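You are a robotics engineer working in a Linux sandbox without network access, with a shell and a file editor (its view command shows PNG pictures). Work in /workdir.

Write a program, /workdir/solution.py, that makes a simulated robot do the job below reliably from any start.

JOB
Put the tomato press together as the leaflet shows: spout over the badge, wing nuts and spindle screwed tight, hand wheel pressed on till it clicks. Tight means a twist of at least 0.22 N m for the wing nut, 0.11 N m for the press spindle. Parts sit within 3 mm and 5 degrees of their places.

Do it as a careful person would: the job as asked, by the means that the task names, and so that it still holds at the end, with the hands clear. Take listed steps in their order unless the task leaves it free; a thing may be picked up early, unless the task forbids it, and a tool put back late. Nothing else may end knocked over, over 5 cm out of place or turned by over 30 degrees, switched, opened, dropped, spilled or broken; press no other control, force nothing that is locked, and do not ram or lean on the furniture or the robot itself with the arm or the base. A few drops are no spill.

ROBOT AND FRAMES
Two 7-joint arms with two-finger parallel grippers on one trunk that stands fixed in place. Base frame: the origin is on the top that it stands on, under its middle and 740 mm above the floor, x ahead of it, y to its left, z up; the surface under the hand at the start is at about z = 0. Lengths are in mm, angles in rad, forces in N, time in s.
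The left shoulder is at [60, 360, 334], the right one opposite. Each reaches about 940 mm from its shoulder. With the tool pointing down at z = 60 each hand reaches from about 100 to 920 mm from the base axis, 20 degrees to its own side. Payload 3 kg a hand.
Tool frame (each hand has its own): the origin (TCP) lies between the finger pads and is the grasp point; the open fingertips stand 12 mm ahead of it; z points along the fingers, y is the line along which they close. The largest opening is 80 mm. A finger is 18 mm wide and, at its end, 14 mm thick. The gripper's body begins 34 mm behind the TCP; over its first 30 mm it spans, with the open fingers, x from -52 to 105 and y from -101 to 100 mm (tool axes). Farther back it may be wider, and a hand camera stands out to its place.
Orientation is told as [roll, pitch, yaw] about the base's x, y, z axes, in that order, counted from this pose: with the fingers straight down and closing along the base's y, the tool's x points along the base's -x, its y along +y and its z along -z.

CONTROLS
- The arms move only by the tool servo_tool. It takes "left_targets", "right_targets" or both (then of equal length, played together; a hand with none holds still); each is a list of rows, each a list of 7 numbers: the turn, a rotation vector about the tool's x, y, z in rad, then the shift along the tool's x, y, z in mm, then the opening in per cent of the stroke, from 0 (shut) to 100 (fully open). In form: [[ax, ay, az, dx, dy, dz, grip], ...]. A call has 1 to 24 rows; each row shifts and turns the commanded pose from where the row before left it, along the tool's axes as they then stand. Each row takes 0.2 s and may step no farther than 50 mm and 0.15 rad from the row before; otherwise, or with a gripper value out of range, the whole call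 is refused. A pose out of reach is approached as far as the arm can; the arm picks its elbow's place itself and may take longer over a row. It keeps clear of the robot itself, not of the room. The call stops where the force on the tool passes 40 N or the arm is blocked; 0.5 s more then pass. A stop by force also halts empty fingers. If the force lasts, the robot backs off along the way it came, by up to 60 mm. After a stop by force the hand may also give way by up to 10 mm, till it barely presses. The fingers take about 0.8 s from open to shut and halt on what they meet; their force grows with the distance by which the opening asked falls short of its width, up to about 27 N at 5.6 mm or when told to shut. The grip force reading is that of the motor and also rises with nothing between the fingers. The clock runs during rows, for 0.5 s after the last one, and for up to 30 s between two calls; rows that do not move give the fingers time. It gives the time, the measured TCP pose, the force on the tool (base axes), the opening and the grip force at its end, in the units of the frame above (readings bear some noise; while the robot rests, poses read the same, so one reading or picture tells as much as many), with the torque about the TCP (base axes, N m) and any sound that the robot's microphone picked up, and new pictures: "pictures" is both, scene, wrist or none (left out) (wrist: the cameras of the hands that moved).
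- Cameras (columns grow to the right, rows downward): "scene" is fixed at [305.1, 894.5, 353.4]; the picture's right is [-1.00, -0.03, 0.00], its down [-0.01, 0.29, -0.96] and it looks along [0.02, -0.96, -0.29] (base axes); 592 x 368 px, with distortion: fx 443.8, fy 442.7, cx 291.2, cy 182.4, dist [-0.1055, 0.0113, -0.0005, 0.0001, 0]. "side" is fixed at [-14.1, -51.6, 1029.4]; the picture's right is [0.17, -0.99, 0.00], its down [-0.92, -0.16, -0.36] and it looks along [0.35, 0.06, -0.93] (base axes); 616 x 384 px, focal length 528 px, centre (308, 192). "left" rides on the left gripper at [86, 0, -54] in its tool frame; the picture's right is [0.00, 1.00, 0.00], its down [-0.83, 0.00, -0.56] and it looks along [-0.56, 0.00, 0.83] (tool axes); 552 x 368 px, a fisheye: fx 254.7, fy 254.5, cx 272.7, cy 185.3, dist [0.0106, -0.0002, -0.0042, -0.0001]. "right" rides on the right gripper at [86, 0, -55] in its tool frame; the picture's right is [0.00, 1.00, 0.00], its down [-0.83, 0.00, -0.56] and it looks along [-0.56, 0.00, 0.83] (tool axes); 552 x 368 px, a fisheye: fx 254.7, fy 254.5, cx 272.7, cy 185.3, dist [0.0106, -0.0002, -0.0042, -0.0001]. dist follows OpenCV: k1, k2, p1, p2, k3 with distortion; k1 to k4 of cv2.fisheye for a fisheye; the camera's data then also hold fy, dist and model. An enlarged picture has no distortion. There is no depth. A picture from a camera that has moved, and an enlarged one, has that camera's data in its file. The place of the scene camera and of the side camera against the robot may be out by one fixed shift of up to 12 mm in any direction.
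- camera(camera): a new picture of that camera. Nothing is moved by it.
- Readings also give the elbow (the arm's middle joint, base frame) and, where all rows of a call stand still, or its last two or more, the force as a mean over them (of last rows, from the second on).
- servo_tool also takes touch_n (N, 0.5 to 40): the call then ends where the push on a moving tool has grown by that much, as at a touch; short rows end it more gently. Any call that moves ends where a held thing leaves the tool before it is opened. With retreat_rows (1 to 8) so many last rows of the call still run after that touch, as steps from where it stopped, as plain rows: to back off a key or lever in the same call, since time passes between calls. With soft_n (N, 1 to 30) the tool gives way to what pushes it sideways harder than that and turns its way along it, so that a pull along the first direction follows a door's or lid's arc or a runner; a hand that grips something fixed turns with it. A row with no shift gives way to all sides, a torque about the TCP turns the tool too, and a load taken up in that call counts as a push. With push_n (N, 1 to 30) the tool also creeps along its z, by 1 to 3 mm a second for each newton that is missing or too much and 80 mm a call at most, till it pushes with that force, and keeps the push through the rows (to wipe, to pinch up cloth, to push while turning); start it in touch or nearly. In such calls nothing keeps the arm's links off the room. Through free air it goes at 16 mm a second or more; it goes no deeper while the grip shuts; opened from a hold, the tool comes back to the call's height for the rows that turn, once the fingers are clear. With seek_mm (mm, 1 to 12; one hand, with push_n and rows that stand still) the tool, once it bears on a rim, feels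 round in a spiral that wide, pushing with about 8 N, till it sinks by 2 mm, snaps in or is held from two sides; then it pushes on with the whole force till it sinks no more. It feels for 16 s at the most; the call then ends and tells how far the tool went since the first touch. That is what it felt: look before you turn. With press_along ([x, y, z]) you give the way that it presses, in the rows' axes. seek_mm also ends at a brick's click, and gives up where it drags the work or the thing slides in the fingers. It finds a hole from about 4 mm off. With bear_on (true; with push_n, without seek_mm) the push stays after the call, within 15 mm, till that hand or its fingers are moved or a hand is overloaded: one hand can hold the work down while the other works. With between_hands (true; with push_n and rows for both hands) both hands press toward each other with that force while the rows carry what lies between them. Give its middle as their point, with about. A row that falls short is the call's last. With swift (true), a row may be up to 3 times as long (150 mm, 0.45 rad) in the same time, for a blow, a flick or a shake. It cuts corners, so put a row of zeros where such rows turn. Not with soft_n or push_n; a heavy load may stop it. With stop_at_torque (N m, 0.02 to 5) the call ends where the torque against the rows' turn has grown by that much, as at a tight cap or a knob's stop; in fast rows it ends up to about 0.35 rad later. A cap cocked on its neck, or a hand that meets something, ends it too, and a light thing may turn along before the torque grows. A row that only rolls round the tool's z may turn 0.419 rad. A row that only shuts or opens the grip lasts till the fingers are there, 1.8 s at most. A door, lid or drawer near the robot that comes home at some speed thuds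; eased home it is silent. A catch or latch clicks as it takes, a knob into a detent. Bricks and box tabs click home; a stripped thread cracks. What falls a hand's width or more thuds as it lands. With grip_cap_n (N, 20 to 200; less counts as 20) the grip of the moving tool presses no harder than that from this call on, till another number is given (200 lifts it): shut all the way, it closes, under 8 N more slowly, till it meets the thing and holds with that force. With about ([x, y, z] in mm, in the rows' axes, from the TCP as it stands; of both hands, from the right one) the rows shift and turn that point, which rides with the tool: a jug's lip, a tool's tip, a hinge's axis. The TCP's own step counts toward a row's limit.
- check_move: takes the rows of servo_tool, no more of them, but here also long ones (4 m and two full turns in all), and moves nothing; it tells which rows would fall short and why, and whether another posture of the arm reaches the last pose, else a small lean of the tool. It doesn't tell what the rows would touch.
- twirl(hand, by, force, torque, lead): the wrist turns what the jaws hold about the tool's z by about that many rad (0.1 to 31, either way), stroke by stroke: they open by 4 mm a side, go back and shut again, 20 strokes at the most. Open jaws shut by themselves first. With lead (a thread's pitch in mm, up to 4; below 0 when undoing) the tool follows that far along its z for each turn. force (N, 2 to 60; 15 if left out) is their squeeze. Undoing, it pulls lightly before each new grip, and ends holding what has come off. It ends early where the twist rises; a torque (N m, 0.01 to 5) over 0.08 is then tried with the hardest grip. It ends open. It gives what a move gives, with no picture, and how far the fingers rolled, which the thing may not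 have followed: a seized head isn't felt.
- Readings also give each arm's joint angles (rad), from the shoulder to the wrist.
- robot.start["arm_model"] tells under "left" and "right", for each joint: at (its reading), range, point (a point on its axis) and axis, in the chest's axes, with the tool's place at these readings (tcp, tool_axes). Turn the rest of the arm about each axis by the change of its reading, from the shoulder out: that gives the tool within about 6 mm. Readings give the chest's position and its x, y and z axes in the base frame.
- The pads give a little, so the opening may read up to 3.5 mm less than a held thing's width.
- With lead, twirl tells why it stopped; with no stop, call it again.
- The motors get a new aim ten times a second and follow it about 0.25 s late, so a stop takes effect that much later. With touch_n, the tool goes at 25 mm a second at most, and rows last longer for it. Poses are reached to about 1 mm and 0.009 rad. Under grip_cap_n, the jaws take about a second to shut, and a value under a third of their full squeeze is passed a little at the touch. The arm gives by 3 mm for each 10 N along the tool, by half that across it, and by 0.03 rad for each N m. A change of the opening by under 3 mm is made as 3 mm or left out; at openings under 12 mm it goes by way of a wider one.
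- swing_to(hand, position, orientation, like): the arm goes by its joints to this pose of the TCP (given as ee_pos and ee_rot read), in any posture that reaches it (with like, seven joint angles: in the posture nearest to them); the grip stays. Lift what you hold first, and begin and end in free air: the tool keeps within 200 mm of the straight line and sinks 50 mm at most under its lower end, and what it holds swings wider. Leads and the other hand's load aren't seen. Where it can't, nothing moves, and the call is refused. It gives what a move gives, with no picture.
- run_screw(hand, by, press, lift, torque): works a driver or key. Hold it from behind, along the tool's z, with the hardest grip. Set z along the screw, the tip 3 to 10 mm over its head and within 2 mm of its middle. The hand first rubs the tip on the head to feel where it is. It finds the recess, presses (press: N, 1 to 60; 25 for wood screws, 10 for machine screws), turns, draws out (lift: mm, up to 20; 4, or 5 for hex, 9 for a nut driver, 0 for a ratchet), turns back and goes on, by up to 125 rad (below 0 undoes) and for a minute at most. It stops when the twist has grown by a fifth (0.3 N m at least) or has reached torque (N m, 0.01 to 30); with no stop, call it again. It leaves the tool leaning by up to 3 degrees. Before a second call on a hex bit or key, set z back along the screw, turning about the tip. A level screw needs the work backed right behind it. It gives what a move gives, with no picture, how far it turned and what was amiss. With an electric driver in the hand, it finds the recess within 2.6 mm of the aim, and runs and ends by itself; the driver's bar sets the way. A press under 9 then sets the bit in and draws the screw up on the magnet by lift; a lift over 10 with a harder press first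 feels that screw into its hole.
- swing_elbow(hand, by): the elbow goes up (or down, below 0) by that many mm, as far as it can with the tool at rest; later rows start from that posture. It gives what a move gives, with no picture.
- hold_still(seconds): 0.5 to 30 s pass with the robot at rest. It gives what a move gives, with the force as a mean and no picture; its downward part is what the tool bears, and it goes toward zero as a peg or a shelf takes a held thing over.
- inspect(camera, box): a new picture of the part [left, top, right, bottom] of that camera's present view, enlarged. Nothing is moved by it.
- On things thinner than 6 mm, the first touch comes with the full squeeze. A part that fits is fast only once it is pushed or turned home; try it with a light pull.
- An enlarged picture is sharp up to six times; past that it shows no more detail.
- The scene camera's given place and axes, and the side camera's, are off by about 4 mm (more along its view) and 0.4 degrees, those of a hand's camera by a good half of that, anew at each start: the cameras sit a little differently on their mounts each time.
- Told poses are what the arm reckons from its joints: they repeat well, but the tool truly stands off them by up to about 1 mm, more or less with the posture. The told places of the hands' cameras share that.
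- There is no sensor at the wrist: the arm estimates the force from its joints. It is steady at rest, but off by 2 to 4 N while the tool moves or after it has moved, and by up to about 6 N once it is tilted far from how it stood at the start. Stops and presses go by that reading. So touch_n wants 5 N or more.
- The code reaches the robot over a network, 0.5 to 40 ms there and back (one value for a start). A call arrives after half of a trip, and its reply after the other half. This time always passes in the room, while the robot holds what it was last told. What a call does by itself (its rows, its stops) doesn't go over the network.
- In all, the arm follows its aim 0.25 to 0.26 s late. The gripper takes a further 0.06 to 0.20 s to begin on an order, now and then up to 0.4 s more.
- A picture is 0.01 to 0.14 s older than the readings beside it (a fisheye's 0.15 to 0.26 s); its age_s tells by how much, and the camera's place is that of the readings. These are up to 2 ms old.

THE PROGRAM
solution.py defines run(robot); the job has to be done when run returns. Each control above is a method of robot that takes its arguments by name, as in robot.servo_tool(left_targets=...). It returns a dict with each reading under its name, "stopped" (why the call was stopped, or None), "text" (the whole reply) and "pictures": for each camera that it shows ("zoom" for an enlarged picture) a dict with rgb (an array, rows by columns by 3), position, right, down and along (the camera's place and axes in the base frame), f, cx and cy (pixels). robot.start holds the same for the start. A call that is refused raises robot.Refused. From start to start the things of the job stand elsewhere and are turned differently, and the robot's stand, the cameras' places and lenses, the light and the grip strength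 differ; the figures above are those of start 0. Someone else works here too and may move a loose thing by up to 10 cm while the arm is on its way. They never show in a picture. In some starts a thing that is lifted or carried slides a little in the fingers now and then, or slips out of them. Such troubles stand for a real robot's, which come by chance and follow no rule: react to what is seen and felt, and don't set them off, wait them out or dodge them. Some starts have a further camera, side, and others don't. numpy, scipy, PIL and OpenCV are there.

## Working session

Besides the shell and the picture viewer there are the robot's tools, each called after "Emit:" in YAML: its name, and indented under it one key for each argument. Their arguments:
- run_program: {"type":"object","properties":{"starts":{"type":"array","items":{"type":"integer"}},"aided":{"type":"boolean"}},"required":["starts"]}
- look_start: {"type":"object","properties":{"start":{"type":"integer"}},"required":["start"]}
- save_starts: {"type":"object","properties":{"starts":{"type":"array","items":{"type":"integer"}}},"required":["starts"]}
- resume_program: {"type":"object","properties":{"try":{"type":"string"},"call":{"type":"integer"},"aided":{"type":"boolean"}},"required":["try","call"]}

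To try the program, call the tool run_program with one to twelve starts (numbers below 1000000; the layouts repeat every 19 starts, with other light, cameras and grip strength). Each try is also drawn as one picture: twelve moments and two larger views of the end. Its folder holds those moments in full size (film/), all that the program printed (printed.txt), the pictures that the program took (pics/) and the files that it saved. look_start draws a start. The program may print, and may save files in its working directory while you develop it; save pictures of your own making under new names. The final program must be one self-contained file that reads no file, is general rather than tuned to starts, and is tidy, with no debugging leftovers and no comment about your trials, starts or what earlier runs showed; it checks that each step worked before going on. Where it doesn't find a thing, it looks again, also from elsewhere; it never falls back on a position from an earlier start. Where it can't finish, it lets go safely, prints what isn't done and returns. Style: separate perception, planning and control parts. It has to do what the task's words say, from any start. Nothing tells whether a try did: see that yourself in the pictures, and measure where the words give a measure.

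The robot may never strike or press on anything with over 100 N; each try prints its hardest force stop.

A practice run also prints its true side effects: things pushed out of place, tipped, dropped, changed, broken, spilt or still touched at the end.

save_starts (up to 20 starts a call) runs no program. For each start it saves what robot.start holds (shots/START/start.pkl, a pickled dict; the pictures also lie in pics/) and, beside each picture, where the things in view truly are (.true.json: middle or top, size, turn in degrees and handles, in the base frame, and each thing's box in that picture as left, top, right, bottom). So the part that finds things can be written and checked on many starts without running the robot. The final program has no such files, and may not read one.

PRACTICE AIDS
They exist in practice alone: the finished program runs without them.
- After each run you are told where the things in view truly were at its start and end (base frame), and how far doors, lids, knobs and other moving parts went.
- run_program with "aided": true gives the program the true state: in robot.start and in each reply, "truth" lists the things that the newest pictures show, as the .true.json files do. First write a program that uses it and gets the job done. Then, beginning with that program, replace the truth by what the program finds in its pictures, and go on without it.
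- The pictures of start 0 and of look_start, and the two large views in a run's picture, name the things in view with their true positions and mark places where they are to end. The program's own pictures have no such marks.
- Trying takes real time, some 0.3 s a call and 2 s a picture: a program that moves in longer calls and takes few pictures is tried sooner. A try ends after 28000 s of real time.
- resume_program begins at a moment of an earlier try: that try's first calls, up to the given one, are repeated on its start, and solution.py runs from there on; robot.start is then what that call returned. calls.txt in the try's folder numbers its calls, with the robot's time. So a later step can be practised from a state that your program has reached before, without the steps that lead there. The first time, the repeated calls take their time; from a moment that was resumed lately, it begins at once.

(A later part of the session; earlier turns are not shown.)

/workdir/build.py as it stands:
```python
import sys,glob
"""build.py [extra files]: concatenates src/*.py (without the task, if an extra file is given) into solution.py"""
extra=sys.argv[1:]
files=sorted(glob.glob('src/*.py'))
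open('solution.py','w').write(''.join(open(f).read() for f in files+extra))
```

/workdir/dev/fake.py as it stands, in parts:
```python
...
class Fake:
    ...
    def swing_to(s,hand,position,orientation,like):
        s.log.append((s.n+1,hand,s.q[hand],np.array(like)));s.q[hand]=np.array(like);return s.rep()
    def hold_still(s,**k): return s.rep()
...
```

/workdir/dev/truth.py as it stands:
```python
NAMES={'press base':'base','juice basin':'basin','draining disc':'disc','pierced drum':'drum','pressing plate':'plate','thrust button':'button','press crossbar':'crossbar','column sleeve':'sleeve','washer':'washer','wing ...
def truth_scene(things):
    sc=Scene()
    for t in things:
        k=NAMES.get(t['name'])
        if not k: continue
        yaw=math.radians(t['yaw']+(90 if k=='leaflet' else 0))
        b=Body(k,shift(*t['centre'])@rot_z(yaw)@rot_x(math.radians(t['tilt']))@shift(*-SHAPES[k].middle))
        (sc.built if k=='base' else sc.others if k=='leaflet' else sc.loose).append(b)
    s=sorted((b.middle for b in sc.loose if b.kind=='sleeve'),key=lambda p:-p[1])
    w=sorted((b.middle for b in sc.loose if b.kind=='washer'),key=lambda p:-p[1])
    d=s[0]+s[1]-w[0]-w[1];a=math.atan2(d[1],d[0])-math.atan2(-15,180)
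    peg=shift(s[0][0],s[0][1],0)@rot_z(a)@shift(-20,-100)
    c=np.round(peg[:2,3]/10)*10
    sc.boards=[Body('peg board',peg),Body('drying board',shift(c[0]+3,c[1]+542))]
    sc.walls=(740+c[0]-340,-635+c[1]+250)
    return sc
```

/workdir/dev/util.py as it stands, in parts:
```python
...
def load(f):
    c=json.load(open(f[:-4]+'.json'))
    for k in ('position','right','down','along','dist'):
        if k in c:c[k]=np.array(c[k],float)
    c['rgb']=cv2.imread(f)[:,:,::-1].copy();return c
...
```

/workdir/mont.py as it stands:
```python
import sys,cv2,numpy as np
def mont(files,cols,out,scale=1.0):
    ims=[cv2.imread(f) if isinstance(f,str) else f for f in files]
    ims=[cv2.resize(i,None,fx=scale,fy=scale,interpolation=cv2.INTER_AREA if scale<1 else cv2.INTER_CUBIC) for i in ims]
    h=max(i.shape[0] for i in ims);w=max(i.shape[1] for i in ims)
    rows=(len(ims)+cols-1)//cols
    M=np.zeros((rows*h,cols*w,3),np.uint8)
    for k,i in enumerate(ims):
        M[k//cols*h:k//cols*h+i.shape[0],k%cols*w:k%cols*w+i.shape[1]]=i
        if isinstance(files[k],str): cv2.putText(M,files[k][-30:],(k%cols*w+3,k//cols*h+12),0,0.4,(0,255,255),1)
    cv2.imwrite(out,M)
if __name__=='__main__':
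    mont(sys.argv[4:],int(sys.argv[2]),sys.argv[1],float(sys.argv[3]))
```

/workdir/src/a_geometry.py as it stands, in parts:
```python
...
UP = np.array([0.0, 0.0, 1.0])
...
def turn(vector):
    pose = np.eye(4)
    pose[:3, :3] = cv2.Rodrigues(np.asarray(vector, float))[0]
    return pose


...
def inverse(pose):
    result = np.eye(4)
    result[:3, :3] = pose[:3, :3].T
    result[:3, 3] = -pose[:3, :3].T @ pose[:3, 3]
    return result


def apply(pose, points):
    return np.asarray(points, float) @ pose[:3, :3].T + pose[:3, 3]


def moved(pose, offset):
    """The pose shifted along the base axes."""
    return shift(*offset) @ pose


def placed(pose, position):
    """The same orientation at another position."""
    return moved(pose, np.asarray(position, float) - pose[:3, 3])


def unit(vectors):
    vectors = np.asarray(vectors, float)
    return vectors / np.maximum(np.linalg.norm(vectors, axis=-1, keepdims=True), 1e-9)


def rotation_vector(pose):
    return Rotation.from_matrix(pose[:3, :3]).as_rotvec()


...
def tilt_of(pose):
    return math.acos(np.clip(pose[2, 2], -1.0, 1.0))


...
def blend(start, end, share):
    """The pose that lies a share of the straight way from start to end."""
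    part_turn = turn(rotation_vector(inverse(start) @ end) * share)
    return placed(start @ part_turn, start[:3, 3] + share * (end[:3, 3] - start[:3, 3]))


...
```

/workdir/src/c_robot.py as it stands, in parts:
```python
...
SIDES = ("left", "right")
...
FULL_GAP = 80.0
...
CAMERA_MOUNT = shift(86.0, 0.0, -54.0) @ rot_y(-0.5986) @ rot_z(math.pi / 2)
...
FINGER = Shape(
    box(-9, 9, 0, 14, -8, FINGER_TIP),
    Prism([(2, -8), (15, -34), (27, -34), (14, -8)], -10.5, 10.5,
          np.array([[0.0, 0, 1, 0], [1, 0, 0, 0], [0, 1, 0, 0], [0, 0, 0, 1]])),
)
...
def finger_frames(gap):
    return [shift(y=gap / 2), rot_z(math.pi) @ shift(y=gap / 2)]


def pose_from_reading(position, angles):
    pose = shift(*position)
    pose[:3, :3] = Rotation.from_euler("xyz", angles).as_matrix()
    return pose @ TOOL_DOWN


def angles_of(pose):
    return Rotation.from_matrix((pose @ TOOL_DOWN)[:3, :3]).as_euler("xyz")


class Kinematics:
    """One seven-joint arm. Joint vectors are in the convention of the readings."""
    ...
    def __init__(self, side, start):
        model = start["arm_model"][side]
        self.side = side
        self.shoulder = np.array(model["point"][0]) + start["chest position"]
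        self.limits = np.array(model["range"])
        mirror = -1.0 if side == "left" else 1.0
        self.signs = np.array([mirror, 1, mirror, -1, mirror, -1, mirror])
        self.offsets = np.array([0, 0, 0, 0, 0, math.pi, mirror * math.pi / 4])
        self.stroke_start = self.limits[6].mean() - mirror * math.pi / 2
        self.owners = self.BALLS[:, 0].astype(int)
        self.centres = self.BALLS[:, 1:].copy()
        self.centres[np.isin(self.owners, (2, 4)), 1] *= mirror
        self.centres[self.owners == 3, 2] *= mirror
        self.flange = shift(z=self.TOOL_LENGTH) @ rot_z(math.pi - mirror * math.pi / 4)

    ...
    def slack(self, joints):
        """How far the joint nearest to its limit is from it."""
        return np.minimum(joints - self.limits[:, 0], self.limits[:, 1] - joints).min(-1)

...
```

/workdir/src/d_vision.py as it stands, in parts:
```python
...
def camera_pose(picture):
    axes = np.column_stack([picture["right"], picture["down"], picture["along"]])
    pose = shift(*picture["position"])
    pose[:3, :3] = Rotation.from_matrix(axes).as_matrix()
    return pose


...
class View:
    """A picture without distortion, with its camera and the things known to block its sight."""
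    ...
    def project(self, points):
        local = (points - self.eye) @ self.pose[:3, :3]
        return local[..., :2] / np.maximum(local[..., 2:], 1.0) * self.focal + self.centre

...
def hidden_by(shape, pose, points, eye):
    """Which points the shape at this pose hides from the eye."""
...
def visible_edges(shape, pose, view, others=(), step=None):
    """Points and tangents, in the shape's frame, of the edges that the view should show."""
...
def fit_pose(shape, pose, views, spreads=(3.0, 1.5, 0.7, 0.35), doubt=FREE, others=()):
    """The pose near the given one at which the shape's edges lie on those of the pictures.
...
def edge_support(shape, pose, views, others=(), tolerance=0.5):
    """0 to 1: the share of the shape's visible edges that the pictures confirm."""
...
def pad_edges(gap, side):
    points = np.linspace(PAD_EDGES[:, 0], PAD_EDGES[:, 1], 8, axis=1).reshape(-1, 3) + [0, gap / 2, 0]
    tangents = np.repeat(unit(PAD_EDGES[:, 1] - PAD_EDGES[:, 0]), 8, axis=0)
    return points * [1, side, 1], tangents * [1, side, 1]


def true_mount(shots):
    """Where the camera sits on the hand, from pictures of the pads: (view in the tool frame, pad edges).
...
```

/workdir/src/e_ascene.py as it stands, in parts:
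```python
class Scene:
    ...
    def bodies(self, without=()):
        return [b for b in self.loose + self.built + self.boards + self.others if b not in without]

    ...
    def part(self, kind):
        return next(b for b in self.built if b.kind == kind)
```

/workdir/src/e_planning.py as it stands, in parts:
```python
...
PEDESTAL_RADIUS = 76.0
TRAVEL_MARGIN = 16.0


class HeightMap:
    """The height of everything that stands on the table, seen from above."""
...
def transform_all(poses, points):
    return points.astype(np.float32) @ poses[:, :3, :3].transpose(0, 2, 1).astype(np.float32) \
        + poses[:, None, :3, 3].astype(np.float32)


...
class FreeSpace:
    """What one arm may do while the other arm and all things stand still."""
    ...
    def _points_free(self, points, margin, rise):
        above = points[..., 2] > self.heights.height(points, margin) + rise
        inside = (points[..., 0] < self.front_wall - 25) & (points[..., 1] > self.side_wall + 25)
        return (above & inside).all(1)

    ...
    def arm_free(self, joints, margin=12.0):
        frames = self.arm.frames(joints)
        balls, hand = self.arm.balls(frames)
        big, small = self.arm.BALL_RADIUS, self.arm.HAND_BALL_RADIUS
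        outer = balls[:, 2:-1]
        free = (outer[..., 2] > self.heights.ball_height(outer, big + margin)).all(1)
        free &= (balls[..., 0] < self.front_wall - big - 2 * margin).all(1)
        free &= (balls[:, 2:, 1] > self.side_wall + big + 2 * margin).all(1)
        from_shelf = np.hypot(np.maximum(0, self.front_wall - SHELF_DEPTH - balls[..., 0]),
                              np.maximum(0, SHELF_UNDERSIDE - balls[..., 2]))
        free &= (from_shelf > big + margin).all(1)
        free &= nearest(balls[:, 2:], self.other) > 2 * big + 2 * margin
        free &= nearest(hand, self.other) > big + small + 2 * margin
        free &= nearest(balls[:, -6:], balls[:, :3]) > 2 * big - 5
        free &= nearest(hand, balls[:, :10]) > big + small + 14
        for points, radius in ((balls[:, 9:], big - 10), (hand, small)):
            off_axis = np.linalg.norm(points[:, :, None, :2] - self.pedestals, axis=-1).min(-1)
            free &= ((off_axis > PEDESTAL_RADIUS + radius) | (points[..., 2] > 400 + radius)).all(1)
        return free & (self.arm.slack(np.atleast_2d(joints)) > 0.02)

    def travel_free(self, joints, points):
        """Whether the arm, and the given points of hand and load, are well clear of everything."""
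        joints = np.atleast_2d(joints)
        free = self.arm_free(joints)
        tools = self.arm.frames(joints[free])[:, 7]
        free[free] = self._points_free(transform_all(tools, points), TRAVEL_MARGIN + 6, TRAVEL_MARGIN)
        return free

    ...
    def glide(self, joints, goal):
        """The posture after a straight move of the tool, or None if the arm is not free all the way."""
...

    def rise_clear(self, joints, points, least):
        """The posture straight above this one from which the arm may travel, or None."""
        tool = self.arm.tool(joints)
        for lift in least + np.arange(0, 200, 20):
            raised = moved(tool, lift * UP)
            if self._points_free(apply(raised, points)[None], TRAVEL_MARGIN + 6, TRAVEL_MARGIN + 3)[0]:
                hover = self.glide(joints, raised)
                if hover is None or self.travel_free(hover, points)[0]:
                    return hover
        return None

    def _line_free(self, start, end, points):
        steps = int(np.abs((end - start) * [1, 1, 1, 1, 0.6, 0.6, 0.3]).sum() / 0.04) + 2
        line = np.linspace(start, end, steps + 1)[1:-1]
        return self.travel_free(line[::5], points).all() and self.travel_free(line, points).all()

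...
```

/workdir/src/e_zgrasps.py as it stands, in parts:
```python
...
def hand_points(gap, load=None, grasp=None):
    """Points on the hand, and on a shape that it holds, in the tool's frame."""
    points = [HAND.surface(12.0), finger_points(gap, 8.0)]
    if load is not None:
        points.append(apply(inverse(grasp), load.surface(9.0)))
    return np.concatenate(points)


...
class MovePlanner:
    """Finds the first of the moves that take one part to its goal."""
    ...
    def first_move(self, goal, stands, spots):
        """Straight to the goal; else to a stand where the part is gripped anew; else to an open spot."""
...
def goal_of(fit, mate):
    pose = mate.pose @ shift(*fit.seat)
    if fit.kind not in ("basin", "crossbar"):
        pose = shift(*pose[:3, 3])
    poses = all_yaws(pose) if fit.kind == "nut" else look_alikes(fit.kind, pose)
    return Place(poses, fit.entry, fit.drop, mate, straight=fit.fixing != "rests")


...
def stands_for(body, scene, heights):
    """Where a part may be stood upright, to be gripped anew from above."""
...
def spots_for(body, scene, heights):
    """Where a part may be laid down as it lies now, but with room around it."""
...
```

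```bash
cd /workdir && cat > src/f_control.py <<'EOF'


# ======================================================================================
# Control I: one arm's motions, grip and camera
# ======================================================================================

class Trouble(Exception):
    """A step that did not go as planned."""


class Arm:
    """Drives one arm and keeps track of its state and of what it holds."""

    ROW_SHIFT, ROW_TURN, ROW_ROLL, ROWS = 40.0, 0.14, 0.4, 24

    def __init__(self, robot, side):
        self.robot, self.side = robot, side
        self.model = Kinematics(side, robot.start)
        self.read(robot.start)
        self.opening = self.gap
        self.load, self.grip = None, np.eye(4)
        self.lens = robot.start["pictures"][side]
        self.told_mount = placed(CAMERA_MOUNT, apply(inverse(self.pose), self.lens["position"]))
        self.mount_error = np.eye(4)

    def read(self, reply):
        def value(name):
            return np.array(reply[f"{self.side}_{name}"], float)

        self.reply = reply
        self.pose = pose_from_reading(value("ee_pos"), value("ee_rot"))
        self.joints, self.gap = value("joint angles"), float(value("finger_gap"))
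        self.force, self.torque = value("ft_force"), value("torque")
        return reply

    def points(self):
        return hand_points(self.gap, self.load and self.load.shape, inverse(self.grip))

    def blockers(self, tool):
        held = [(self.load.shape, tool @ self.grip)] if self.load else []
        return [(FINGER, tool @ frame) for frame in finger_frames(self.gap)] + held

    def rows(self, rows, **options):
        """Play rows of (turn, shift) in the tool's axes. Returns why they were stopped, or None."""
        grip = float(np.clip(self.opening / FULL_GAP * 100, 0, 100))
        for first in range(0, len(rows), self.ROWS):
            targets = [[*map(float, row), grip] for row in rows[first:first + self.ROWS]]
            self.read(self.robot.servo_tool(**{self.side + "_targets": targets}, pictures="none", **options))
            if self.reply["stopped"]:
                return self.reply["stopped"]
        return None

    def move(self, goal, step=ROW_SHIFT, **options):
        """A straight move of the tool. Returns why it was stopped, or None."""
        change = inverse(self.pose) @ goal
        spin = rotation_vector(change)
        count = int(max(np.linalg.norm(change[:3, 3]) / step, np.linalg.norm(spin) / self.ROW_TURN)) + 1
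        return self.rows([[*spin / count, *turn(-spin * k / count)[:3, :3] @ change[:3, 3] / count]
                          for k in range(count)], **options)

    def go(self, goal, step=ROW_SHIFT):
        """A straight move through free air."""
        stop = self.move(goal, step)
        if stop or np.linalg.norm(self.pose[:3, 3] - goal[:3, 3]) > 8:
            raise Trouble(f"the {self.side} hand did not get where it was sent ({stop or 'out of reach'})")

    def settle(self, goal, point=(0.0, 0.0, 0.0), tolerance=0.25):
        """Move until the given point of the tool is level with where the goal pose has it."""
        self.go(goal, 25.0)
        for _ in range(5):
            miss = apply(goal, point) - apply(self.pose, point)
            lean = np.linalg.norm(rotation_vector(inverse(self.pose) @ goal))
            note("settle", miss, lean)
            if np.linalg.norm(miss[:2]) < tolerance and abs(miss[2]) < 1.0 and lean < 0.015:
                break
            self.go(goal if lean > 0.012 else moved(self.pose, miss))

    def lower(self, steps, **options):
        """Straight down by the given steps."""
        return self.rows([[0, 0, 0, *(-step * self.pose[2, :3])] for step in steps], **options)

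    def swing(self, joints):
        """Go to a posture along the straight line in joint space, in short hops.
        Returns the posture to which the robot refused to go, or None."""
        hops = int((np.abs(joints - self.joints) / [0.7, 0.7, 0.9, 0.7, 1.2, 1.2, 2.9]).max()) + 1
        for waypoint in np.linspace(self.joints, joints, hops + 1)[1:]:
            pose = self.model.tool(waypoint)
            try:
                self.read(self.robot.swing_to(hand=self.side, position=pose[:3, 3].tolist(),
                                              orientation=angles_of(pose).tolist(), like=waypoint.tolist()))
            except self.robot.Refused as refusal:
                note("refused", self.side, self.joints, waypoint, refusal)
                return waypoint
            if np.abs(self.joints - waypoint).max() > 0.07:
                note("swing off", self.side, waypoint, self.joints - waypoint, self.pose[:3, 3] - pose[:3, 3])
            if self.reply["stopped"]:
                raise Trouble(f"the {self.side} arm was stopped: {self.reply['stopped']}")
        return None

    def set_opening(self, opening, **options):
        self.opening = opening
        self.rows([[0.0] * 6], **options)

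    def rest(self, seconds=0.5):
        self.read(self.robot.hold_still(seconds=seconds))

    def pixel_of(self, tool, point):
        """Where a point shows in the hand camera's fisheye picture."""
        local = apply(inverse(tool @ self.told_mount), point)
        angle = math.atan2(math.hypot(*local[:2]), local[2])
        return np.array([self.lens["cx"], self.lens["cy"]]) + self.lens["f"] * angle * unit(local[:2])

    def sees(self, tool, point, border=45):
        pixel, eye = self.pixel_of(tool, point), (tool @ self.told_mount)[:3, 3]
        inside = (pixel > border).all() and (pixel < np.array(self.lens["rgb"].shape[1::-1]) - border).all()
        return inside and not any(hidden_by(*blocker, point[None], eye)[0] for blocker in self.blockers(tool)[:2])

    def photo(self, point, radius):
        """An enlarged picture of the ball around a point. The arm should be at rest."""
        distance = np.linalg.norm((self.pose @ self.told_mount)[:3, 3] - point)
        half = np.clip(self.lens["f"] * math.asin(min(radius / distance, 1.0)), 46, 184)
        limits = np.minimum(self.lens["rgb"].shape[1::-1], [self.lens["cx"] + 245, math.inf])
        middle = np.clip(self.pixel_of(self.pose, point), [self.lens["cx"] - 245 + half, half], limits - half)
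        frame = [int(v) for v in (*(middle - half), *(middle + half))]
        picture = self.robot.inspect(camera=self.side, box=frame)["pictures"]["zoom"]
        return View(np.asarray(picture["rgb"]), camera_pose(picture) @ self.mount_error, picture["f"],
                    (picture["cx"] - 0.5, picture["cy"] - 0.5), self.blockers(self.pose))

    def calibrate(self):
        """Find how the camera really sits on the hand, from pictures of the finger pads."""
        self.mount_error, shots = np.eye(4), []
        for gap in (24.0, 76.0):
            self.set_opening(gap)
            self.rest()
            for side in (-1, 1):
                view = self.photo(apply(self.pose, (0, side * (gap / 2 + 5), 2)), 21.0)
                view.pose = self.told_mount
                shots.append((view, pad_edges(self.gap, side)))
        error, support = true_mount(shots)
        note("mount", self.side, error[:3, 3], support)
        if support > 0.6:
            self.mount_error = error
        return support > 0.6
EOF
cat > src/g_skills.py <<'EOF'


# ======================================================================================
# Control II: both arms among the things on the table
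# ======================================================================================

PARKED = {"left": np.array([-0.6, -0.75, 0, 2.35, 0, 1.54, 0]), "right": np.array([0.0, -0.75, 0, 2.35, 0, 1.54, 0])}
TOUCH = 7.0


class Rig:
    """Moves the arms without collisions, and takes pictures."""

    def __init__(self, robot, scene):
        self.scene = scene
        self.arms = {side: Arm(robot, side) for side in SIDES}

    def other(self, arm):
        return self.arms["left" if arm.side == "right" else "right"]

    def space(self, arm, heights=None, other_joints=None):
        other = self.other(arm)
        heights = heights or HeightMap(self.scene.bodies([arm.load]))
        return FreeSpace(heights, self.scene.walls, arm.model, other.model,
                         other.joints if other_joints is None else other_joints)

    def travel(self, arm, joints):
        space, points = self.space(arm), arm.points()
        for _ in range(6):
            if not space.travel_free(arm.joints, points)[0]:
                hover = space.rise_clear(arm.joints, points, 10)
                if hover is not None:
                    arm.go(arm.model.tool(hover))
            path = space.path(arm.joints, joints, points)
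            if path is None:
                break
            refused = next((r for r in map(arm.swing, path) if r is not None), None)
            if refused is None:
                return
            arm.model.shunned.append(refused)
        raise Trouble(f"the {arm.side} arm finds no way to where it is needed")

    def park(self, arm):
        if np.abs(arm.joints - PARKED[arm.side]).max() > 0.2:
            self.travel(arm, PARKED[arm.side])

    def take_turn(self, side):
        """The arm of that side, with the other one out of its way."""
        self.park(self.other(self.arms[side]))
        return self.arms[side]

    def two_views(self, arm, point, radius):
        """Pictures of a point from beside the hand's present pose and from that pose itself."""
        home, space, points = arm.pose, self.space(arm), arm.points()
        sight = unit((home @ CAMERA_MOUNT)[:3, 3] - point)

        def merit(pose):
            other_sight = unit((pose @ CAMERA_MOUNT)[:3, 3] - point)
            return min(math.acos(np.clip(sight @ other_sight, -1, 1)), 0.5) + 0.5 * other_sight[2] - 0.002 * pose[2, 3]

        poses = [moved(home, (reach * math.cos(a), reach * math.sin(a), lift))
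                 for a in circle_of(12) for reach in (45, 80) for lift in (0, 30, 70)]
        views = []
        for pose in sorted(poses, key=merit, reverse=True):
            way = [home, placed(home, [*home[:2, 3], pose[2, 3]]), pose]
            if arm.sees(pose, point) and space.way_free(arm.joints, way, points):
                for via in way[1:] if pose[2, 3] > home[2, 3] else way[2:]:
                    arm.go(via)
                arm.rest()
                views.append(arm.photo(point, radius))
                for via in way[1::-1] if pose[2, 3] > home[2, 3] else way[:1]:
                    arm.go(via)
                break
        arm.rest()
        return views + [arm.photo(point, radius)]


class Handler:
    """Picks parts up and sets them down."""

    def __init__(self, rig):
        self.rig, self.scene = rig, rig.scene

    def pick(self, arm, body, hold):
        """Take a part. Returns False if it lies otherwise than was thought."""
        arm.set_opening(hold.opening)
        self.rig.travel(arm, hold.hover)
        views = self.rig.two_views(arm, body.middle, body.shape.reach + 10)
        others = self.scene.blockers([body])
        body.pose = fit_pose(body.shape, hold.part, views, doubt=(0.05, 0.05, 0.2, 5, 5, 3), others=others)
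        support = edge_support(body.shape, body.pose, views, others)
        tool = body.pose @ hold.grasp.pose
        note("pick", body.kind, arm.side, body.middle, tilt_of(body.pose), "moved", tool[:3, 3] - hold.tool[:3, 3], support)
        show(views, [(body.shape, body.pose)])
        if support < 0.4:
            raise Trouble(f"the {body.kind} is not where it was")
        if np.linalg.norm(tool[:3, 3] - hold.tool[:3, 3]) > 3.5:
            return False
        hover = arm.pose
        arm.settle(moved(tool, 22 * UP), tolerance=0.6)
        height = arm.pose[2, 3] - tool[2, 3]
        stop = arm.lower([height / 8] * 8, touch_n=TOUCH + 2)
        note("down", stop, arm.pose[:3, 3] - tool[:3, 3], arm.force)
        if arm.pose[2, 3] > tool[2, 3] + 3:
            arm.go(hover)
            raise Trouble(f"the fingers met something on their way to the {body.kind}")
        arm.set_opening(0.0)
        note("shut", arm.gap, arm.reply[arm.side + "_finger_force"], arm.pose[:3, 3] - tool[:3, 3], arm.force)
        arm.load, arm.grip = body, inverse(arm.pose) @ body.pose
        arm.grip = moved(arm.grip, (0, -apply(arm.grip, hold.grasp.pose[:3, 3])[1], 0))
        arm.lower([-4.0] * 3 + [-10.0] * 2)
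        arm.go(placed(arm.pose, [*arm.pose[:2, 3], hover[2, 3]]), 25.0)
        note("lifted", arm.gap, arm.force, arm.reply["stopped"])
        return True

    def check_grip(self, arm):
        """Measure how the held part sits in the fingers."""
        body = arm.load
        view = arm.photo(apply(arm.pose @ arm.grip, body.shape.middle), body.shape.reach + 8)
        view.pose, view.blockers = inverse(arm.pose) @ view.pose, arm.blockers(np.eye(4))[:2]
        grip = fit_pose(body.shape, arm.grip, [view], doubt=(0.03, 0.1, 0.05, 1.0, 0.5, 1.0))
        support = edge_support(body.shape, grip, [view])
        note("grip", body.kind, grip[:3, 3] - arm.grip[:3, 3], rotation_vector(grip @ inverse(arm.grip)), support)
        show([view], [(body.shape, grip)])
        arm.grip = grip

    def put(self, arm, hold, place):
        body, support = arm.load, place.support
        self.rig.travel(arm, hold.hover)
        seat = inverse(support.pose) @ hold.part
        mouth = hold.part[:3, 3] + place.entry * UP
        views = self.rig.two_views(arm, mouth, 35 if body.kind in ("sleeve", "washer", "nut", "button") else 110)
        self.check_grip(arm)
        others = self.scene.blockers([body, support])
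        support.pose = fit_pose(support.shape, support.pose, views, doubt=(1e-4, 1e-4, 0.02, 3, 3, 2), others=others)
        target = support.pose @ seat
        note("target", support.kind, support.pose[:3, 3], target[:3, 3] - hold.part[:3, 3], edge_support(support.shape, support.pose, views, others))
        show(views, [(support.shape, support.pose)], others)
        tool = target @ inverse(arm.grip)
        hover = arm.pose
        arm.settle(moved(tool, (place.entry + 5) * UP), arm.grip[:3, 3])
        for goal_height, step in ((max(place.entry - 5, 4), 1.0), (4 + hold.rise, 4.0), (hold.rise - (0 if place.drop else 3), 1.0)):
            left = arm.pose[2, 3] - tool[2, 3] - goal_height
            if left > 0.5:
                count = int(math.ceil(left / step))
                stop = arm.lower([left / count] * count, touch_n=TOUCH)
                note("lower", stop, apply(arm.pose, arm.grip[:3, 3]) - target[:3, 3], arm.force, arm.torque)
                if stop:
                    break
        body.pose = target
        arm.load = None
        arm.set_opening(hold.opening)
        note("open", arm.gap, arm.force)
        arm.lower([-4.0] * 3)
        arm.go(placed(arm.pose, [*arm.pose[:2, 3], hover[2, 3]]), 25.0)
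EOF
python3 - <<'EOF'
s=open('/workdir/src/e_planning.py').read()
s=s.replace('''    def rise_clear(''','''    def way_free(self, joints, way, points):
        """Whether the tool may move straight from pose to pose, near to where it hovers."""
        for start, end in zip(way, way[1:]):
            passed = np.array([blend(start, end, share) for share in np.linspace(0, 1, 9)[1:]])
            if not self._points_free(transform_all(passed, points), 10.0, 10.0).all():
                return False
            joints = self.glide(joints, end)
            if joints is None:
                return False
        return True

    def rise_clear(''',1)
s=s.replace('''        return free & (self.arm.slack(np.atleast_2d(joints)) > 0.02)''','''        for refused in self.arm.shunned:
            free &= np.linalg.norm(np.atleast_2d(joints) - refused, axis=1) > 0.3
        return free & (self.arm.slack(np.atleast_2d(joints)) > 0.02)''')
s=s.replace('''        line = np.linspace(start, end, steps + 1)[1:-1]
        return self.travel_free(line[::5], points).all() and self.travel_free(line, points).all()''','''        line = np.linspace(start, end, steps + 1)[1:-1]
        return all(self.travel_free(part, points, 7.0).all() for part in (line[::5], line))''')
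s=s.replace('''    def travel_free(self, joints, points):''','''    def travel_free(self, joints, points, margin=12.0):''')
s=s.replace('''        free = self.arm_free(joints)
        tools''','''        free = self.arm_free(joints, margin)
        tools''')
s=s.replace("TRAVEL_MARGIN + 6, TRAVEL_MARGIN)\n","margin + 10, margin + 6)\n").replace("TRAVEL_MARGIN + 6, TRAVEL_MARGIN + 3)","22.0, 20.0)").replace("TRAVEL_MARGIN = 16.0\n","")
open('/workdir/src/e_planning.py','w').write(s)
s=open('/workdir/src/c_robot.py').read()
s=s.replace('''        self.owners =''','''        self.shunned = []    # postures that the robot has refused
        self.owners =''')
open('/workdir/src/c_robot.py','w').write(s)
EOF
cat > dev/log.py <<'EOF'


import pickle as _pk, time as _tm, os as _os
np.set_printoptions(suppress=True,linewidth=220,precision=2,floatmode='fixed')
_L=dict(f=None,n=0,calls=0,t=0,robot=None)
def note(*a):
    if _L['f'] is None: _L['f']=open('log.txt','w')
    print('[%d]'%_L['calls'],*[('%.3f'%x if isinstance(x,float) else x) for x in a],file=_L['f'],flush=True)
def show(views,items,others=()):
    for v in views:
        im=v.rgb[:,:,::-1].astype(np.float32);g=200/max(np.percentile(im,97),1)
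        im=np.clip(255*(im*g/255)**0.75,0,255).astype(np.uint8).copy()
        for sh,pose in items:
            p,t=visible_edges(sh,pose,v,others)
            for u in v.project(apply(pose,p)): cv2.circle(im,(int(round(u[0]*16)),int(round(u[1]*16))),14,(0,255,0),-1,cv2.LINE_AA,4)
        _L['n']+=1;cv2.imwrite('s%03d_%d.jpg'%(_L['n'],_L['calls']),im)
class Counted:
    def __init__(s,r,first=0): s.r=r;s.start=r.start;s.Refused=r.Refused;_L['calls']=first;s.last=r.start
    def __getattr__(s,k):
        f=getattr(s.r,k)
        def g(**kw):
            _L['calls']+=1
            s.last=f(**kw);return s.last
        return g
def tell(robot,kinds=None):
    r=robot.camera(camera='side')
    for t in r.get('truth',[]):
        if kinds is None or any(k in t['name'] for k in kinds): note('  TRUTH',t['name'],t['centre'],t['yaw'],t['tilt'],t.get('foot_top_z'))
EOF
cat > dev/y1.py <<'EOF'
def run(robot):
    robot=Counted(robot)
    sc=truth_scene(robot.start['truth']);rig=Rig(robot,sc);hd=Handler(rig)
    for a in rig.arms.values():
        a.move(placed(a.pose,[430,a.pose[1,3],370]));a.calibrate()
    for fit in LEAFLET_STEPS[:10]:
        body=[b for b in sc.loose if b.kind==fit.kind][0]
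        for rep in range(5):
            H=HeightMap(sc.bodies([body]));sp={s:rig.space(a,H,PARKED[rig.other(a).side]) for s,a in rig.arms.items()}
            goal=goal_of(fit,sc.part(fit.mate))
            m=MovePlanner(body,sp).first_move(goal,stands_for(body,sc,H),spots_for(body,sc,H))
            note('=====',fit.kind,m.side,m.pick.grasp.lean,m.cost,m.place is goal,m.pick.opening,m.put.opening,m.put.rise)
            arm=rig.take_turn(m.side)
            if not hd.pick(arm,body,m.pick): continue
            hd.put(arm,m.put,m.place)
            if m.place is goal: break
        sc.loose.remove(body);sc.built.append(body)
        rig.park(arm);tell(robot,[fit.kind,'base'])
EOF
python3 build.py dev/log.py dev/truth.py dev/y1.py && python3 -c "import solution"
```

```text
(no output)
```

Emit:
run_program:
  starts: [0]
  aided: true

```text
start 0: the program crashed; ended at 116 s after 106 calls; force stops 0; side effects: none; picture: runs/013_start0/film.png
truly, at the start (base frame, mm): press base middle [312.0, -15.0, 78.0], turned -170.0 degrees; juice basin middle [400.0, 363.0, 21.0], turned -90.0 degrees; draining disc middle [256.0, 368.0, 19.0], turned -90.0 degrees; pierced drum middle [395.0, 153.0, 41.0], turned -177.0 degrees; pressing plate middle [269.0, 213.0, 40.0], turned -90.0 degrees; thrust button middle [262.0, -241.0, 15.0], turned -120.0 degrees; press crossbar middle [430.0, -250.0, 20.0], turned -90.0 degrees; column sleeve middle [360.0, -150.0, 63.0], turned -90.0 degrees; washer middle [270.0, -145.0, 18.0], turned -90.0 degrees; column sleeve middle [360.0, -205.0, 63.0], turned -90.0 degrees; washer middle [270.0, -195.0, 18.0], turned -90.0 degrees; wing nut middle [210.0, -335.0, 8.0], turned -170.0 degrees; wing nut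 middle [228.0, -295.0, 16.0], turned -136.0 degrees; press spindle middle [319.0, -171.0, 20.0], turned -158.0 degrees; hand wheel middle [365.0, -374.0, 22.0], turned 76.0 degrees; press leaflet middle [625.0, 93.0, 133.0], turned -91.0 degrees
truly, at the end (base frame, mm): press base middle [312.0, -15.0, 78.0], turned -170.0 degrees; juice basin middle [311.0, -3.0, 31.0], turned -170.0 degrees; draining disc middle [251.0, 368.0, 19.0], turned -84.0 degrees; pierced drum middle [395.0, 153.0, 41.0], turned -177.0 degrees; pressing plate middle [269.0, 213.0, 40.0], turned -90.0 degrees; thrust button middle [262.0, -241.0, 15.0], turned -120.0 degrees; press crossbar middle [430.0, -250.0, 20.0], turned -90.0 degrees; column sleeve middle [360.0, -150.0, 63.0], turned -90.0 degrees; washer middle [270.0, -145.0, 18.0], turned -90.0 degrees; column sleeve middle [360.0, -205.0, 63.0], turned -90.0 degrees; washer middle [270.0, -195.0, 18.0], turned -90.0 degrees; wing nut middle [210.0, -335.0, 8.0], turned -170.0 degrees; wing nut middle [228.0, -295.0, 16.0], turned -136.0 degrees; press spindle middle [319.0, -171.0, 20.0], turned -158.0 degrees; hand wheel middle [365.0, -374.0, 22.0], turned 76.0 degrees; white drying board middle [344.0, 288.0, 4.0], turned -90.0 degrees
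Traceback (most recent call last):
  File "solution.py", line 1520, in run
    if not hd.pick(arm,body,m.pick): continue
           ~~~~~~~^^^^^^^^^^^^^^^^^
  File "solution.py", line 1402, in pick
    raise Trouble(f"the {body.kind} is not where it was")
<run_path>.Trouble: the disc is not where it was
```

```bash
cd /workdir && ls runs/013_start0 && cat runs/013_start0/log.txt; python3 mont.py v/a.png 4 0.7 runs/013_start0/s*.jpg; wc -l solution.py
```

```text
calls.txt
film
film.png
log.txt
pics
printed.txt
s001_29.jpg
s002_29.jpg
s003_45.jpg
s004_45.jpg
s005_45.jpg
s006_71.jpg
s007_71.jpg
s008_87.jpg
s009_87.jpg
s010_87.jpg
s011_106.jpg
s012_106.jpg
solution.py
[9] mount left [ 1.11  0.20 -0.67] 0.852
[18] mount right [0.74 1.19 0.13] 0.860
[18] ===== basin left 0.000 2.338 True 14.500 14.500 0.000
[21] swing off left [ 0.29 -0.01  0.34  2.23  0.72  0.62 -0.50] [ 0.33  0.00 -0.33  0.00  0.00 -0.01 -0.01] [ 0.26  0.36 -0.76]
[29] pick basin left [400.06 362.48  20.00] 0.010 moved [ 0.05 -0.36 -0.51] 0.762
[30] settle [-0.22 -0.50  0.39] 0.004
[31] down None [0.22 0.20 1.21] [-1.70  0.40 -0.50]
[32] shut 3.000 26.700 [ 0.22 -0.00  0.31] [-1.30  0.30 -0.30]
[34] lifted 2.800 [ 1.30  0.90 -2.90] None
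[45] grip basin [-1.87 -0.00  0.73] [ 0.00 -0.00 -0.01] 0.814
[45] target base [311.07 -16.32   0.35] [-1.19  0.15  0.60] 0.756
[46] settle [-0.66  0.30 -0.32] 0.005
[47] settle [-0.44 -0.02  0.24] 0.005
[48] settle [ 0.76 -0.22 -0.16] 0.005
[49] settle [-0.54 -0.12  0.24] 0.005
[50] settle [ 0.86 -0.22  0.14] 0.005
[52] lower None [ 0.24 -0.48  3.46] [-2.10  1.60 -2.20] [-0.08  0.03  0.11]
[53] lower None [ 0.31 -0.44 -1.68] [-1.20  2.00  2.00] [-0.27  0.18  0.09]
[54] open 14.800 [-2.10  1.20 -0.10]
[60]   TRUTH press base [312.0, -15.0, 78.0] -170.000 0 [0.0, 156.0]
[60]   TRUTH juice basin [311.0, -3.0, 31.0] -170.000 0 [18.0, 44.0]
[60] ===== disc left -0.524 5.634 False 35.600 35.600 0.000
[71] pick disc left [254.77 367.93  18.51] 0.009 moved [-1.35 -0.23 -0.46] 0.827
[72] settle [ 0.55 -0.73 -0.06] 0.004
[73] settle [ 0.35  0.27 -0.06] 0.004
[74] down None [ 0.55 -0.47 -0.54] [-1.50  0.90  0.90]
[75] shut 23.200 27.200 [ 0.65 -0.47 -0.54] [-1.40  0.90  1.00]
[77] lifted 0.000 [-0.50  2.30 -0.40] None
[87] grip disc [-0.40  0.07 -2.29] [-0.00  0.09  0.00] 0.499
[87] target drying board [341.83 288.33  -0.04] [-1.91 -3.68 -0.04] 0.848
[88] settle [0.48 0.72 0.51] 0.008
[89] settle [-0.66 -0.34 -0.58] 0.007
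[90] settle [ 0.44 -0.34  0.52] 0.007
[91] settle [-0.56 -0.54 -0.58] 0.007
[92] settle [0.34 0.66 0.52] 0.007
[94] lower None [-0.34  0.34 -2.22] [-0.80  2.40  0.40] [-0.20  0.12  0.27]
[95] open 36.000 [-0.90  2.40  0.40]
[97] ===== disc left 0.000 2.069 True 35.600 35.600 0.000
[106] pick disc left [337.01 373.68  18.50] 0.057 moved [-4.30 -4.10 -0.47] 0.083
1524 solution.py
```

View /workdir/v/a.png

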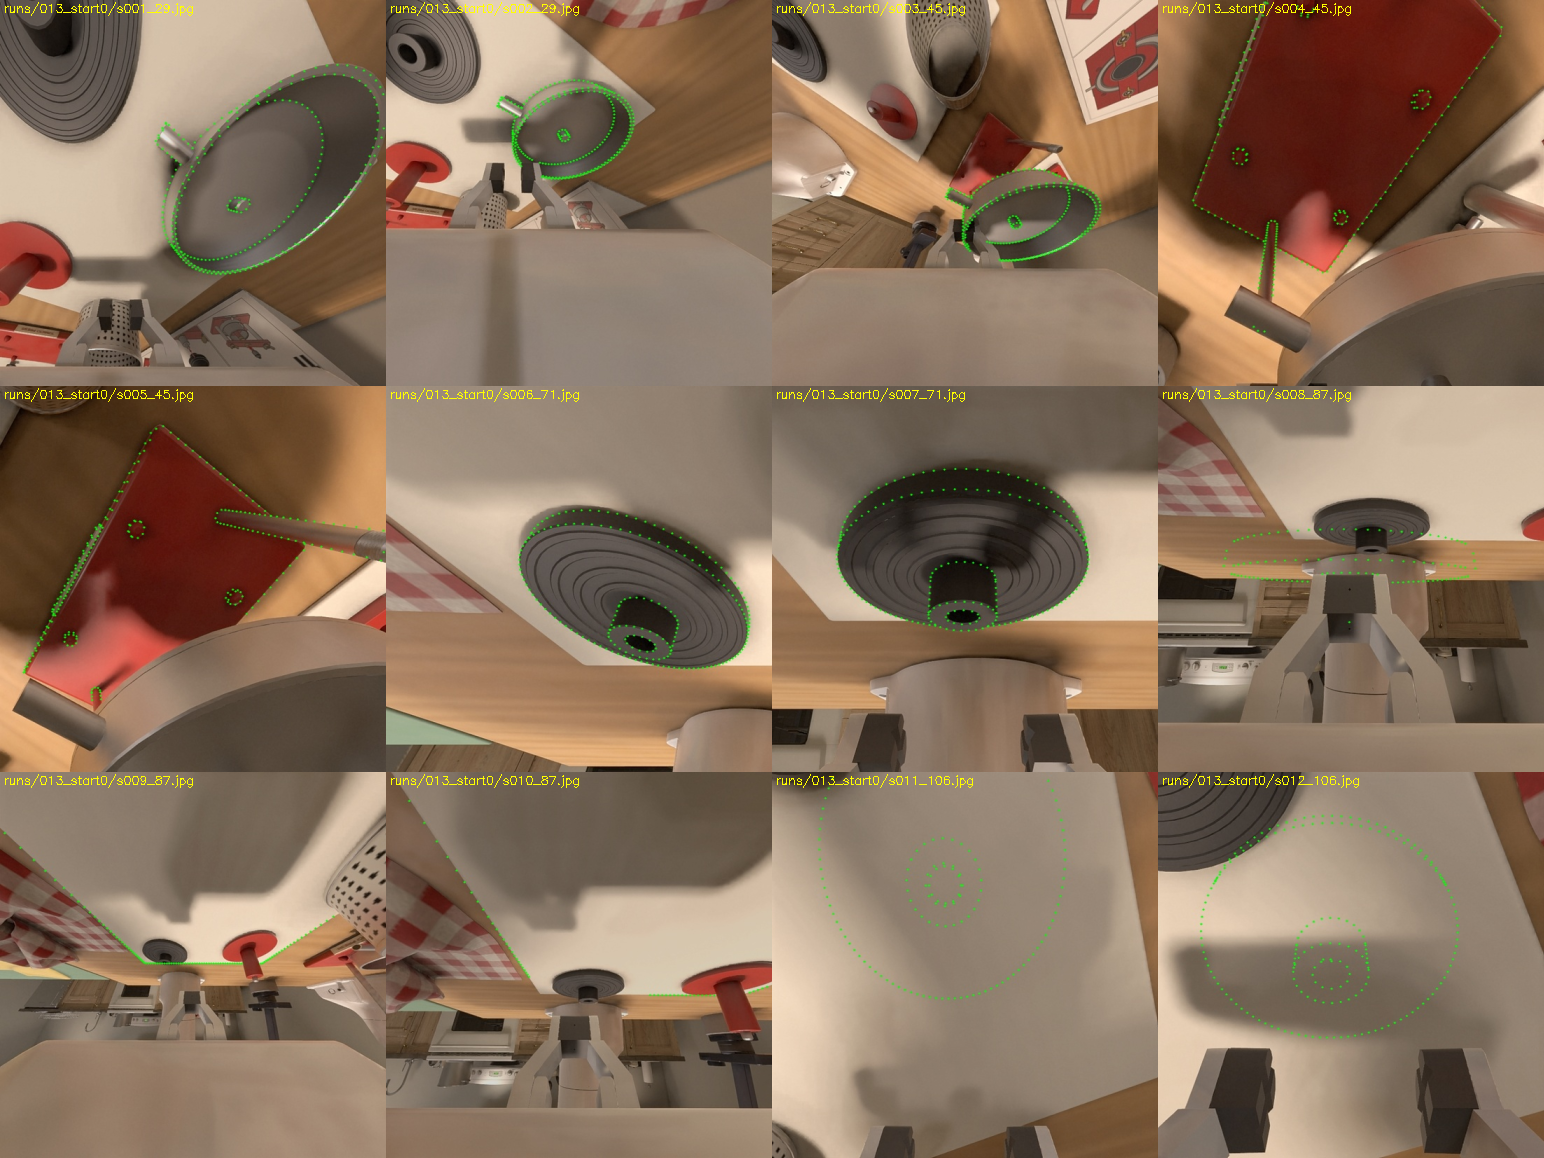

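```bash
cd /workdir && sed -n 70,79p runs/013_start0/calls.txt; cat > dev/y2.py <<'EOF'
def run(robot):
    robot=Counted(robot)
    print(list(robot.start.keys()), list(robot.start['pictures'].keys()))
    for k in range(5):
        r=robot.servo_tool(left_targets=[[0,0,0,*(4*pose_from_reading(robot.last['left_ee_pos'],robot.last['left_ee_rot'])[2,:3]),0]]*(1 if k<3 else 3),pictures='wrist')
        note(r['left_ee_pos'],r['left_finger_gap'],r['left_finger_force'],r['left_ft_force'],r['stopped'])
    print(r['text'])
    def P(): return np.array(robot.last['left_ee_pos'])
    def mv(d,n=1,pad=0):
        R=pose_from_reading(robot.last['left_ee_pos'],robot.last['left_ee_rot'])[:3,:3];p=P()
        robot.servo_tool(left_targets=[[0,0,0,*(R.T@np.array(d)/n),0]]*n+[[0]*7]*pad,pictures='none');a=P()-p
        robot.hold_still(seconds=0.5);note(d,n,pad,a,P()-p)
    mv([60,0,60],4)
    for d in (.3,.3,.3,.3,-.3,-.3,-.3,.6,.6,-.6,-.6,.6,1,1,-1,-1,2,-2,5,-5): mv([d,0,0])
    for d in (.3,.3,.3,-.3,-.3,.6,-.6,1,-1): mv([0,d,0],1,3)
    for d in (-5,-5,-5,5,5): mv([0,0,d],5)
EOF
python3 build.py dev/log.py dev/truth.py dev/y2.py
```

```text
70 79.4 s hold_still
71 79.5 s inspect
72 80.3 s servo_tool
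73 81.0 s servo_tool
74 83.1 s servo_tool
75 84.0 s servo_tool
76 85.5 s servo_tool
77 86.2 s servo_tool
78 87.4 s swing_to
79 88.3 s servo_tool
```

Emit:
resume_program:
  try: "runs/013_start0"
  call: 75
  aided: true

```text
start 0: the program ran to its end; ended at 158 s after 75 calls; force stops 0; side effects: press grate is still touched; picture: runs/014_start0/film.png
truly, at the start (base frame, mm): press base middle [312.0, -15.0, 78.0], turned -170.0 degrees; juice basin middle [400.0, 363.0, 21.0], turned -90.0 degrees; draining disc middle [256.0, 368.0, 19.0], turned -90.0 degrees; pierced drum middle [395.0, 153.0, 41.0], turned -177.0 degrees; pressing plate middle [269.0, 213.0, 40.0], turned -90.0 degrees; thrust button middle [262.0, -241.0, 15.0], turned -120.0 degrees; press crossbar middle [430.0, -250.0, 20.0], turned -90.0 degrees; column sleeve middle [360.0, -150.0, 63.0], turned -90.0 degrees; washer middle [270.0, -145.0, 18.0], turned -90.0 degrees; column sleeve middle [360.0, -205.0, 63.0], turned -90.0 degrees; washer middle [270.0, -195.0, 18.0], turned -90.0 degrees; wing nut middle [210.0, -335.0, 8.0], turned -170.0 degrees; wing nut middle [228.0, -295.0, 16.0], turned -136.0 degrees; press spindle middle [319.0, -171.0, 20.0], turned -158.0 degrees; hand wheel middle [365.0, -374.0, 22.0], turned 76.0 degrees; press leaflet middle [625.0, 93.0, 133.0], turned -91.0 degrees
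truly, at the end (base frame, mm): press base middle [312.0, -15.0, 78.0], turned -170.0 degrees; juice basin middle [311.0, -3.0, 31.0], turned -170.0 degrees; draining disc middle [316.0, 368.0, 102.0], turned -88.0 degrees; pierced drum middle [395.0, 153.0, 41.0], turned -177.0 degrees; pressing plate middle [269.0, 213.0, 40.0], turned -90.0 degrees; thrust button middle [262.0, -241.0, 15.0], turned -120.0 degrees; press crossbar middle [430.0, -250.0, 20.0], turned -90.0 degrees; column sleeve middle [360.0, -150.0, 63.0], turned -90.0 degrees; washer middle [270.0, -145.0, 18.0], turned -90.0 degrees; column sleeve middle [360.0, -205.0, 63.0], turned -90.0 degrees; washer middle [270.0, -195.0, 18.0], turned -90.0 degrees; wing nut middle [210.0, -335.0, 8.0], turned -170.0 degrees; wing nut middle [228.0, -295.0, 16.0], turned -136.0 degrees; press spindle middle [319.0, -171.0, 20.0], turned -158.0 degrees; hand wheel middle [365.0, -374.0, 22.0], turned 76.0 degrees; white drying board middle [344.0, 288.0, 4.0], turned -90.0 degrees
['stopped', 'text', 't', 'left_ee_pos', 'left_ee_rot', 'left_ft_force', 'left_mean force', 'left_torque', 'left_finger_gap', 'left_finger_force', 'left_joint angles', 'left_elbow', 'right_ee_pos', 'right_ee_rot', 'right_ft_force', 'right_mean force', 'right_torque', 'right_finger_gap', 'right_finger_force', 'right_joint angles', 'right_elbow', "left joints allow a turn about the tool's z of", 'chest position', 'chest axes', 'truth', 'pictures', 'arm_model'] []
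t: 88.4
left_ee_pos: [257.8, 367.2, 66.5]
left_ee_rot: [0.0, -0.515, 3.08]
left_ft_force: [1.8, 1.9, 0.1]
left_torque: [-0.15, 0.43, 0.01]
left_finger_gap: 22.8
left_finger_force: 27.2
left_joint angles: [0.105, -0.033, -0.124, 2.991, -0.066, 0.696, -3.159]
left_elbow: [131.9, 362.9, 653.0]
right_ee_pos: [379.8, -360.0, 485.5]
right_ee_rot: [0.0, -0.002, 0.0]
right_ft_force: [-0.6, -0.3, 1.8]
right_torque: [-0.02, -0.09, -0.11]
right_finger_gap: 76.0
right_finger_force: 0.1
right_joint angles: [0.0, -0.749, 0.0, 2.351, 0.0, 1.539, 0.0]
right_elbow: [-94.9, -359.9, 622.0]
left joints allow a turn about the tool's z of: [0.349, -5.236]
chest position: [0.1, -0.0, 334.0]
chest axes: [[1.0, 0.0, 0.0], [0.0, 1.0, 0.0], [0.0, 0.0, 1.0]]
```

```bash
cd /workdir && cat runs/014_start0/log.txt; ls runs/014_start0/pics | head -30
```

```text
[1] [257.9, 367.5, 33.9] 23.200 26.600 [-0.9, 1.5, -0.8] None
[2] [257.8, 367.2, 38.2] 23.500 22.500 [-0.7, 1.3, -1.0] None
[3] [257.8, 367.5, 42.6] 22.800 26.800 [-0.4, 1.9, -0.9] None
[4] [257.7, 367.4, 54.2] 22.800 26.900 [0.9, 1.7, 0.1] None
[5] [257.8, 367.2, 66.5] 22.800 27.200 [1.8, 1.9, 0.1] None
[7] [60, 0, 60] 4 0 [60.40 -0.20 59.90] [60.40  0.10 59.90]
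[9] [0.3, 0, 0] 1 0 [0.00 0.00 0.00] [0.00 0.00 0.00]
[11] [0.3, 0, 0] 1 0 [0.00 0.00 0.00] [0.00 0.00 0.00]
[13] [0.3, 0, 0] 1 0 [ 0.40  0.30 -0.20] [ 0.40  0.30 -0.10]
[15] [0.3, 0, 0] 1 0 [0.00 0.00 0.00] [0.00 0.00 0.00]
[17] [-0.3, 0, 0] 1 0 [0.00 0.00 0.00] [0.00 0.00 0.00]
[19] [-0.3, 0, 0] 1 0 [0.00 0.00 0.00] [0.00 0.00 0.00]
[21] [-0.3, 0, 0] 1 0 [0.00 0.00 0.00] [0.00 0.00 0.00]
[23] [0.6, 0, 0] 1 0 [0.00 0.00 0.00] [0.00 0.00 0.00]
[25] [0.6, 0, 0] 1 0 [0.00 0.00 0.00] [0.00 0.00 0.00]
[27] [-0.6, 0, 0] 1 0 [0.00 0.00 0.00] [0.00 0.00 0.00]
[29] [-0.6, 0, 0] 1 0 [0.00 0.00 0.00] [0.00 0.00 0.00]
[31] [0.6, 0, 0] 1 0 [0.00 0.00 0.00] [0.00 0.00 0.00]
[33] [1, 0, 0] 1 0 [ 0.90 -0.10 -0.40] [ 0.90 -0.10 -0.40]
[35] [1, 0, 0] 1 0 [1.00 0.00 0.10] [1.00 0.00 0.20]
[37] [-1, 0, 0] 1 0 [-0.80  0.00  0.20] [-0.70  0.00  0.20]
[39] [-1, 0, 0] 1 0 [-0.90  0.00 -0.30] [-0.90  0.00 -0.30]
[41] [2, 0, 0] 1 0 [ 1.70  0.10 -0.40] [ 1.60  0.00 -0.40]
[43] [-2, 0, 0] 1 0 [-2.40 -0.20  0.30] [-2.20 -0.20  0.30]
[45] [5, 0, 0] 1 0 [ 4.90  0.40 -0.10] [ 4.80  0.40 -0.10]
[47] [-5, 0, 0] 1 0 [-3.90 -0.10  0.30] [-3.80 -0.10  0.30]
[49] [0, 0.3, 0] 1 3 [0.00 0.00 0.00] [0.00 0.00 0.00]
[51] [0, 0.3, 0] 1 3 [0.00 0.00 0.00] [0.00 0.00 0.00]
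[53] [0, 0.3, 0] 1 3 [-0.90  0.80 -0.10] [-0.90  0.80 -0.10]
[55] [0, -0.3, 0] 1 3 [0.00 0.00 0.00] [0.00 0.00 0.00]
[57] [0, -0.3, 0] 1 3 [-0.40 -0.90 -0.10] [-0.30 -0.90 -0.10]
[59] [0, 0.6, 0] 1 3 [0.50 0.50 0.30] [0.60 0.50 0.30]
[61] [0, -0.6, 0] 1 3 [0.00 0.00 0.00] [0.00 0.00 0.00]
[63] [0, 1, 0] 1 3 [-0.10  1.00 -0.30] [-0.10  1.00 -0.30]
[65] [0, -1, 0] 1 3 [-0.10 -0.90  0.00] [-0.10 -0.90  0.00]
[67] [0, 0, -5] 5 0 [-0.10 -0.10 -4.70] [ 0.00 -0.10 -4.60]
[69] [0, 0, -5] 5 0 [ 0.00  0.20 -5.20] [ 0.10  0.20 -5.10]
[71] [0, 0, -5] 5 0 [-0.30  0.00 -5.00] [-0.30  0.00 -5.00]
[73] [0, 0, 5] 5 0 [0.20 0.00 4.50] [0.20 0.00 4.40]
[75] [0, 0, 5] 5 0 [0.00 0.30 5.30] [0.10 0.30 5.20]
091_left.json
091_left.png
093_left.json
093_left.png
094_left.json
094_left.png
095_left.json
095_left.png
096_left.json
096_left.png
```

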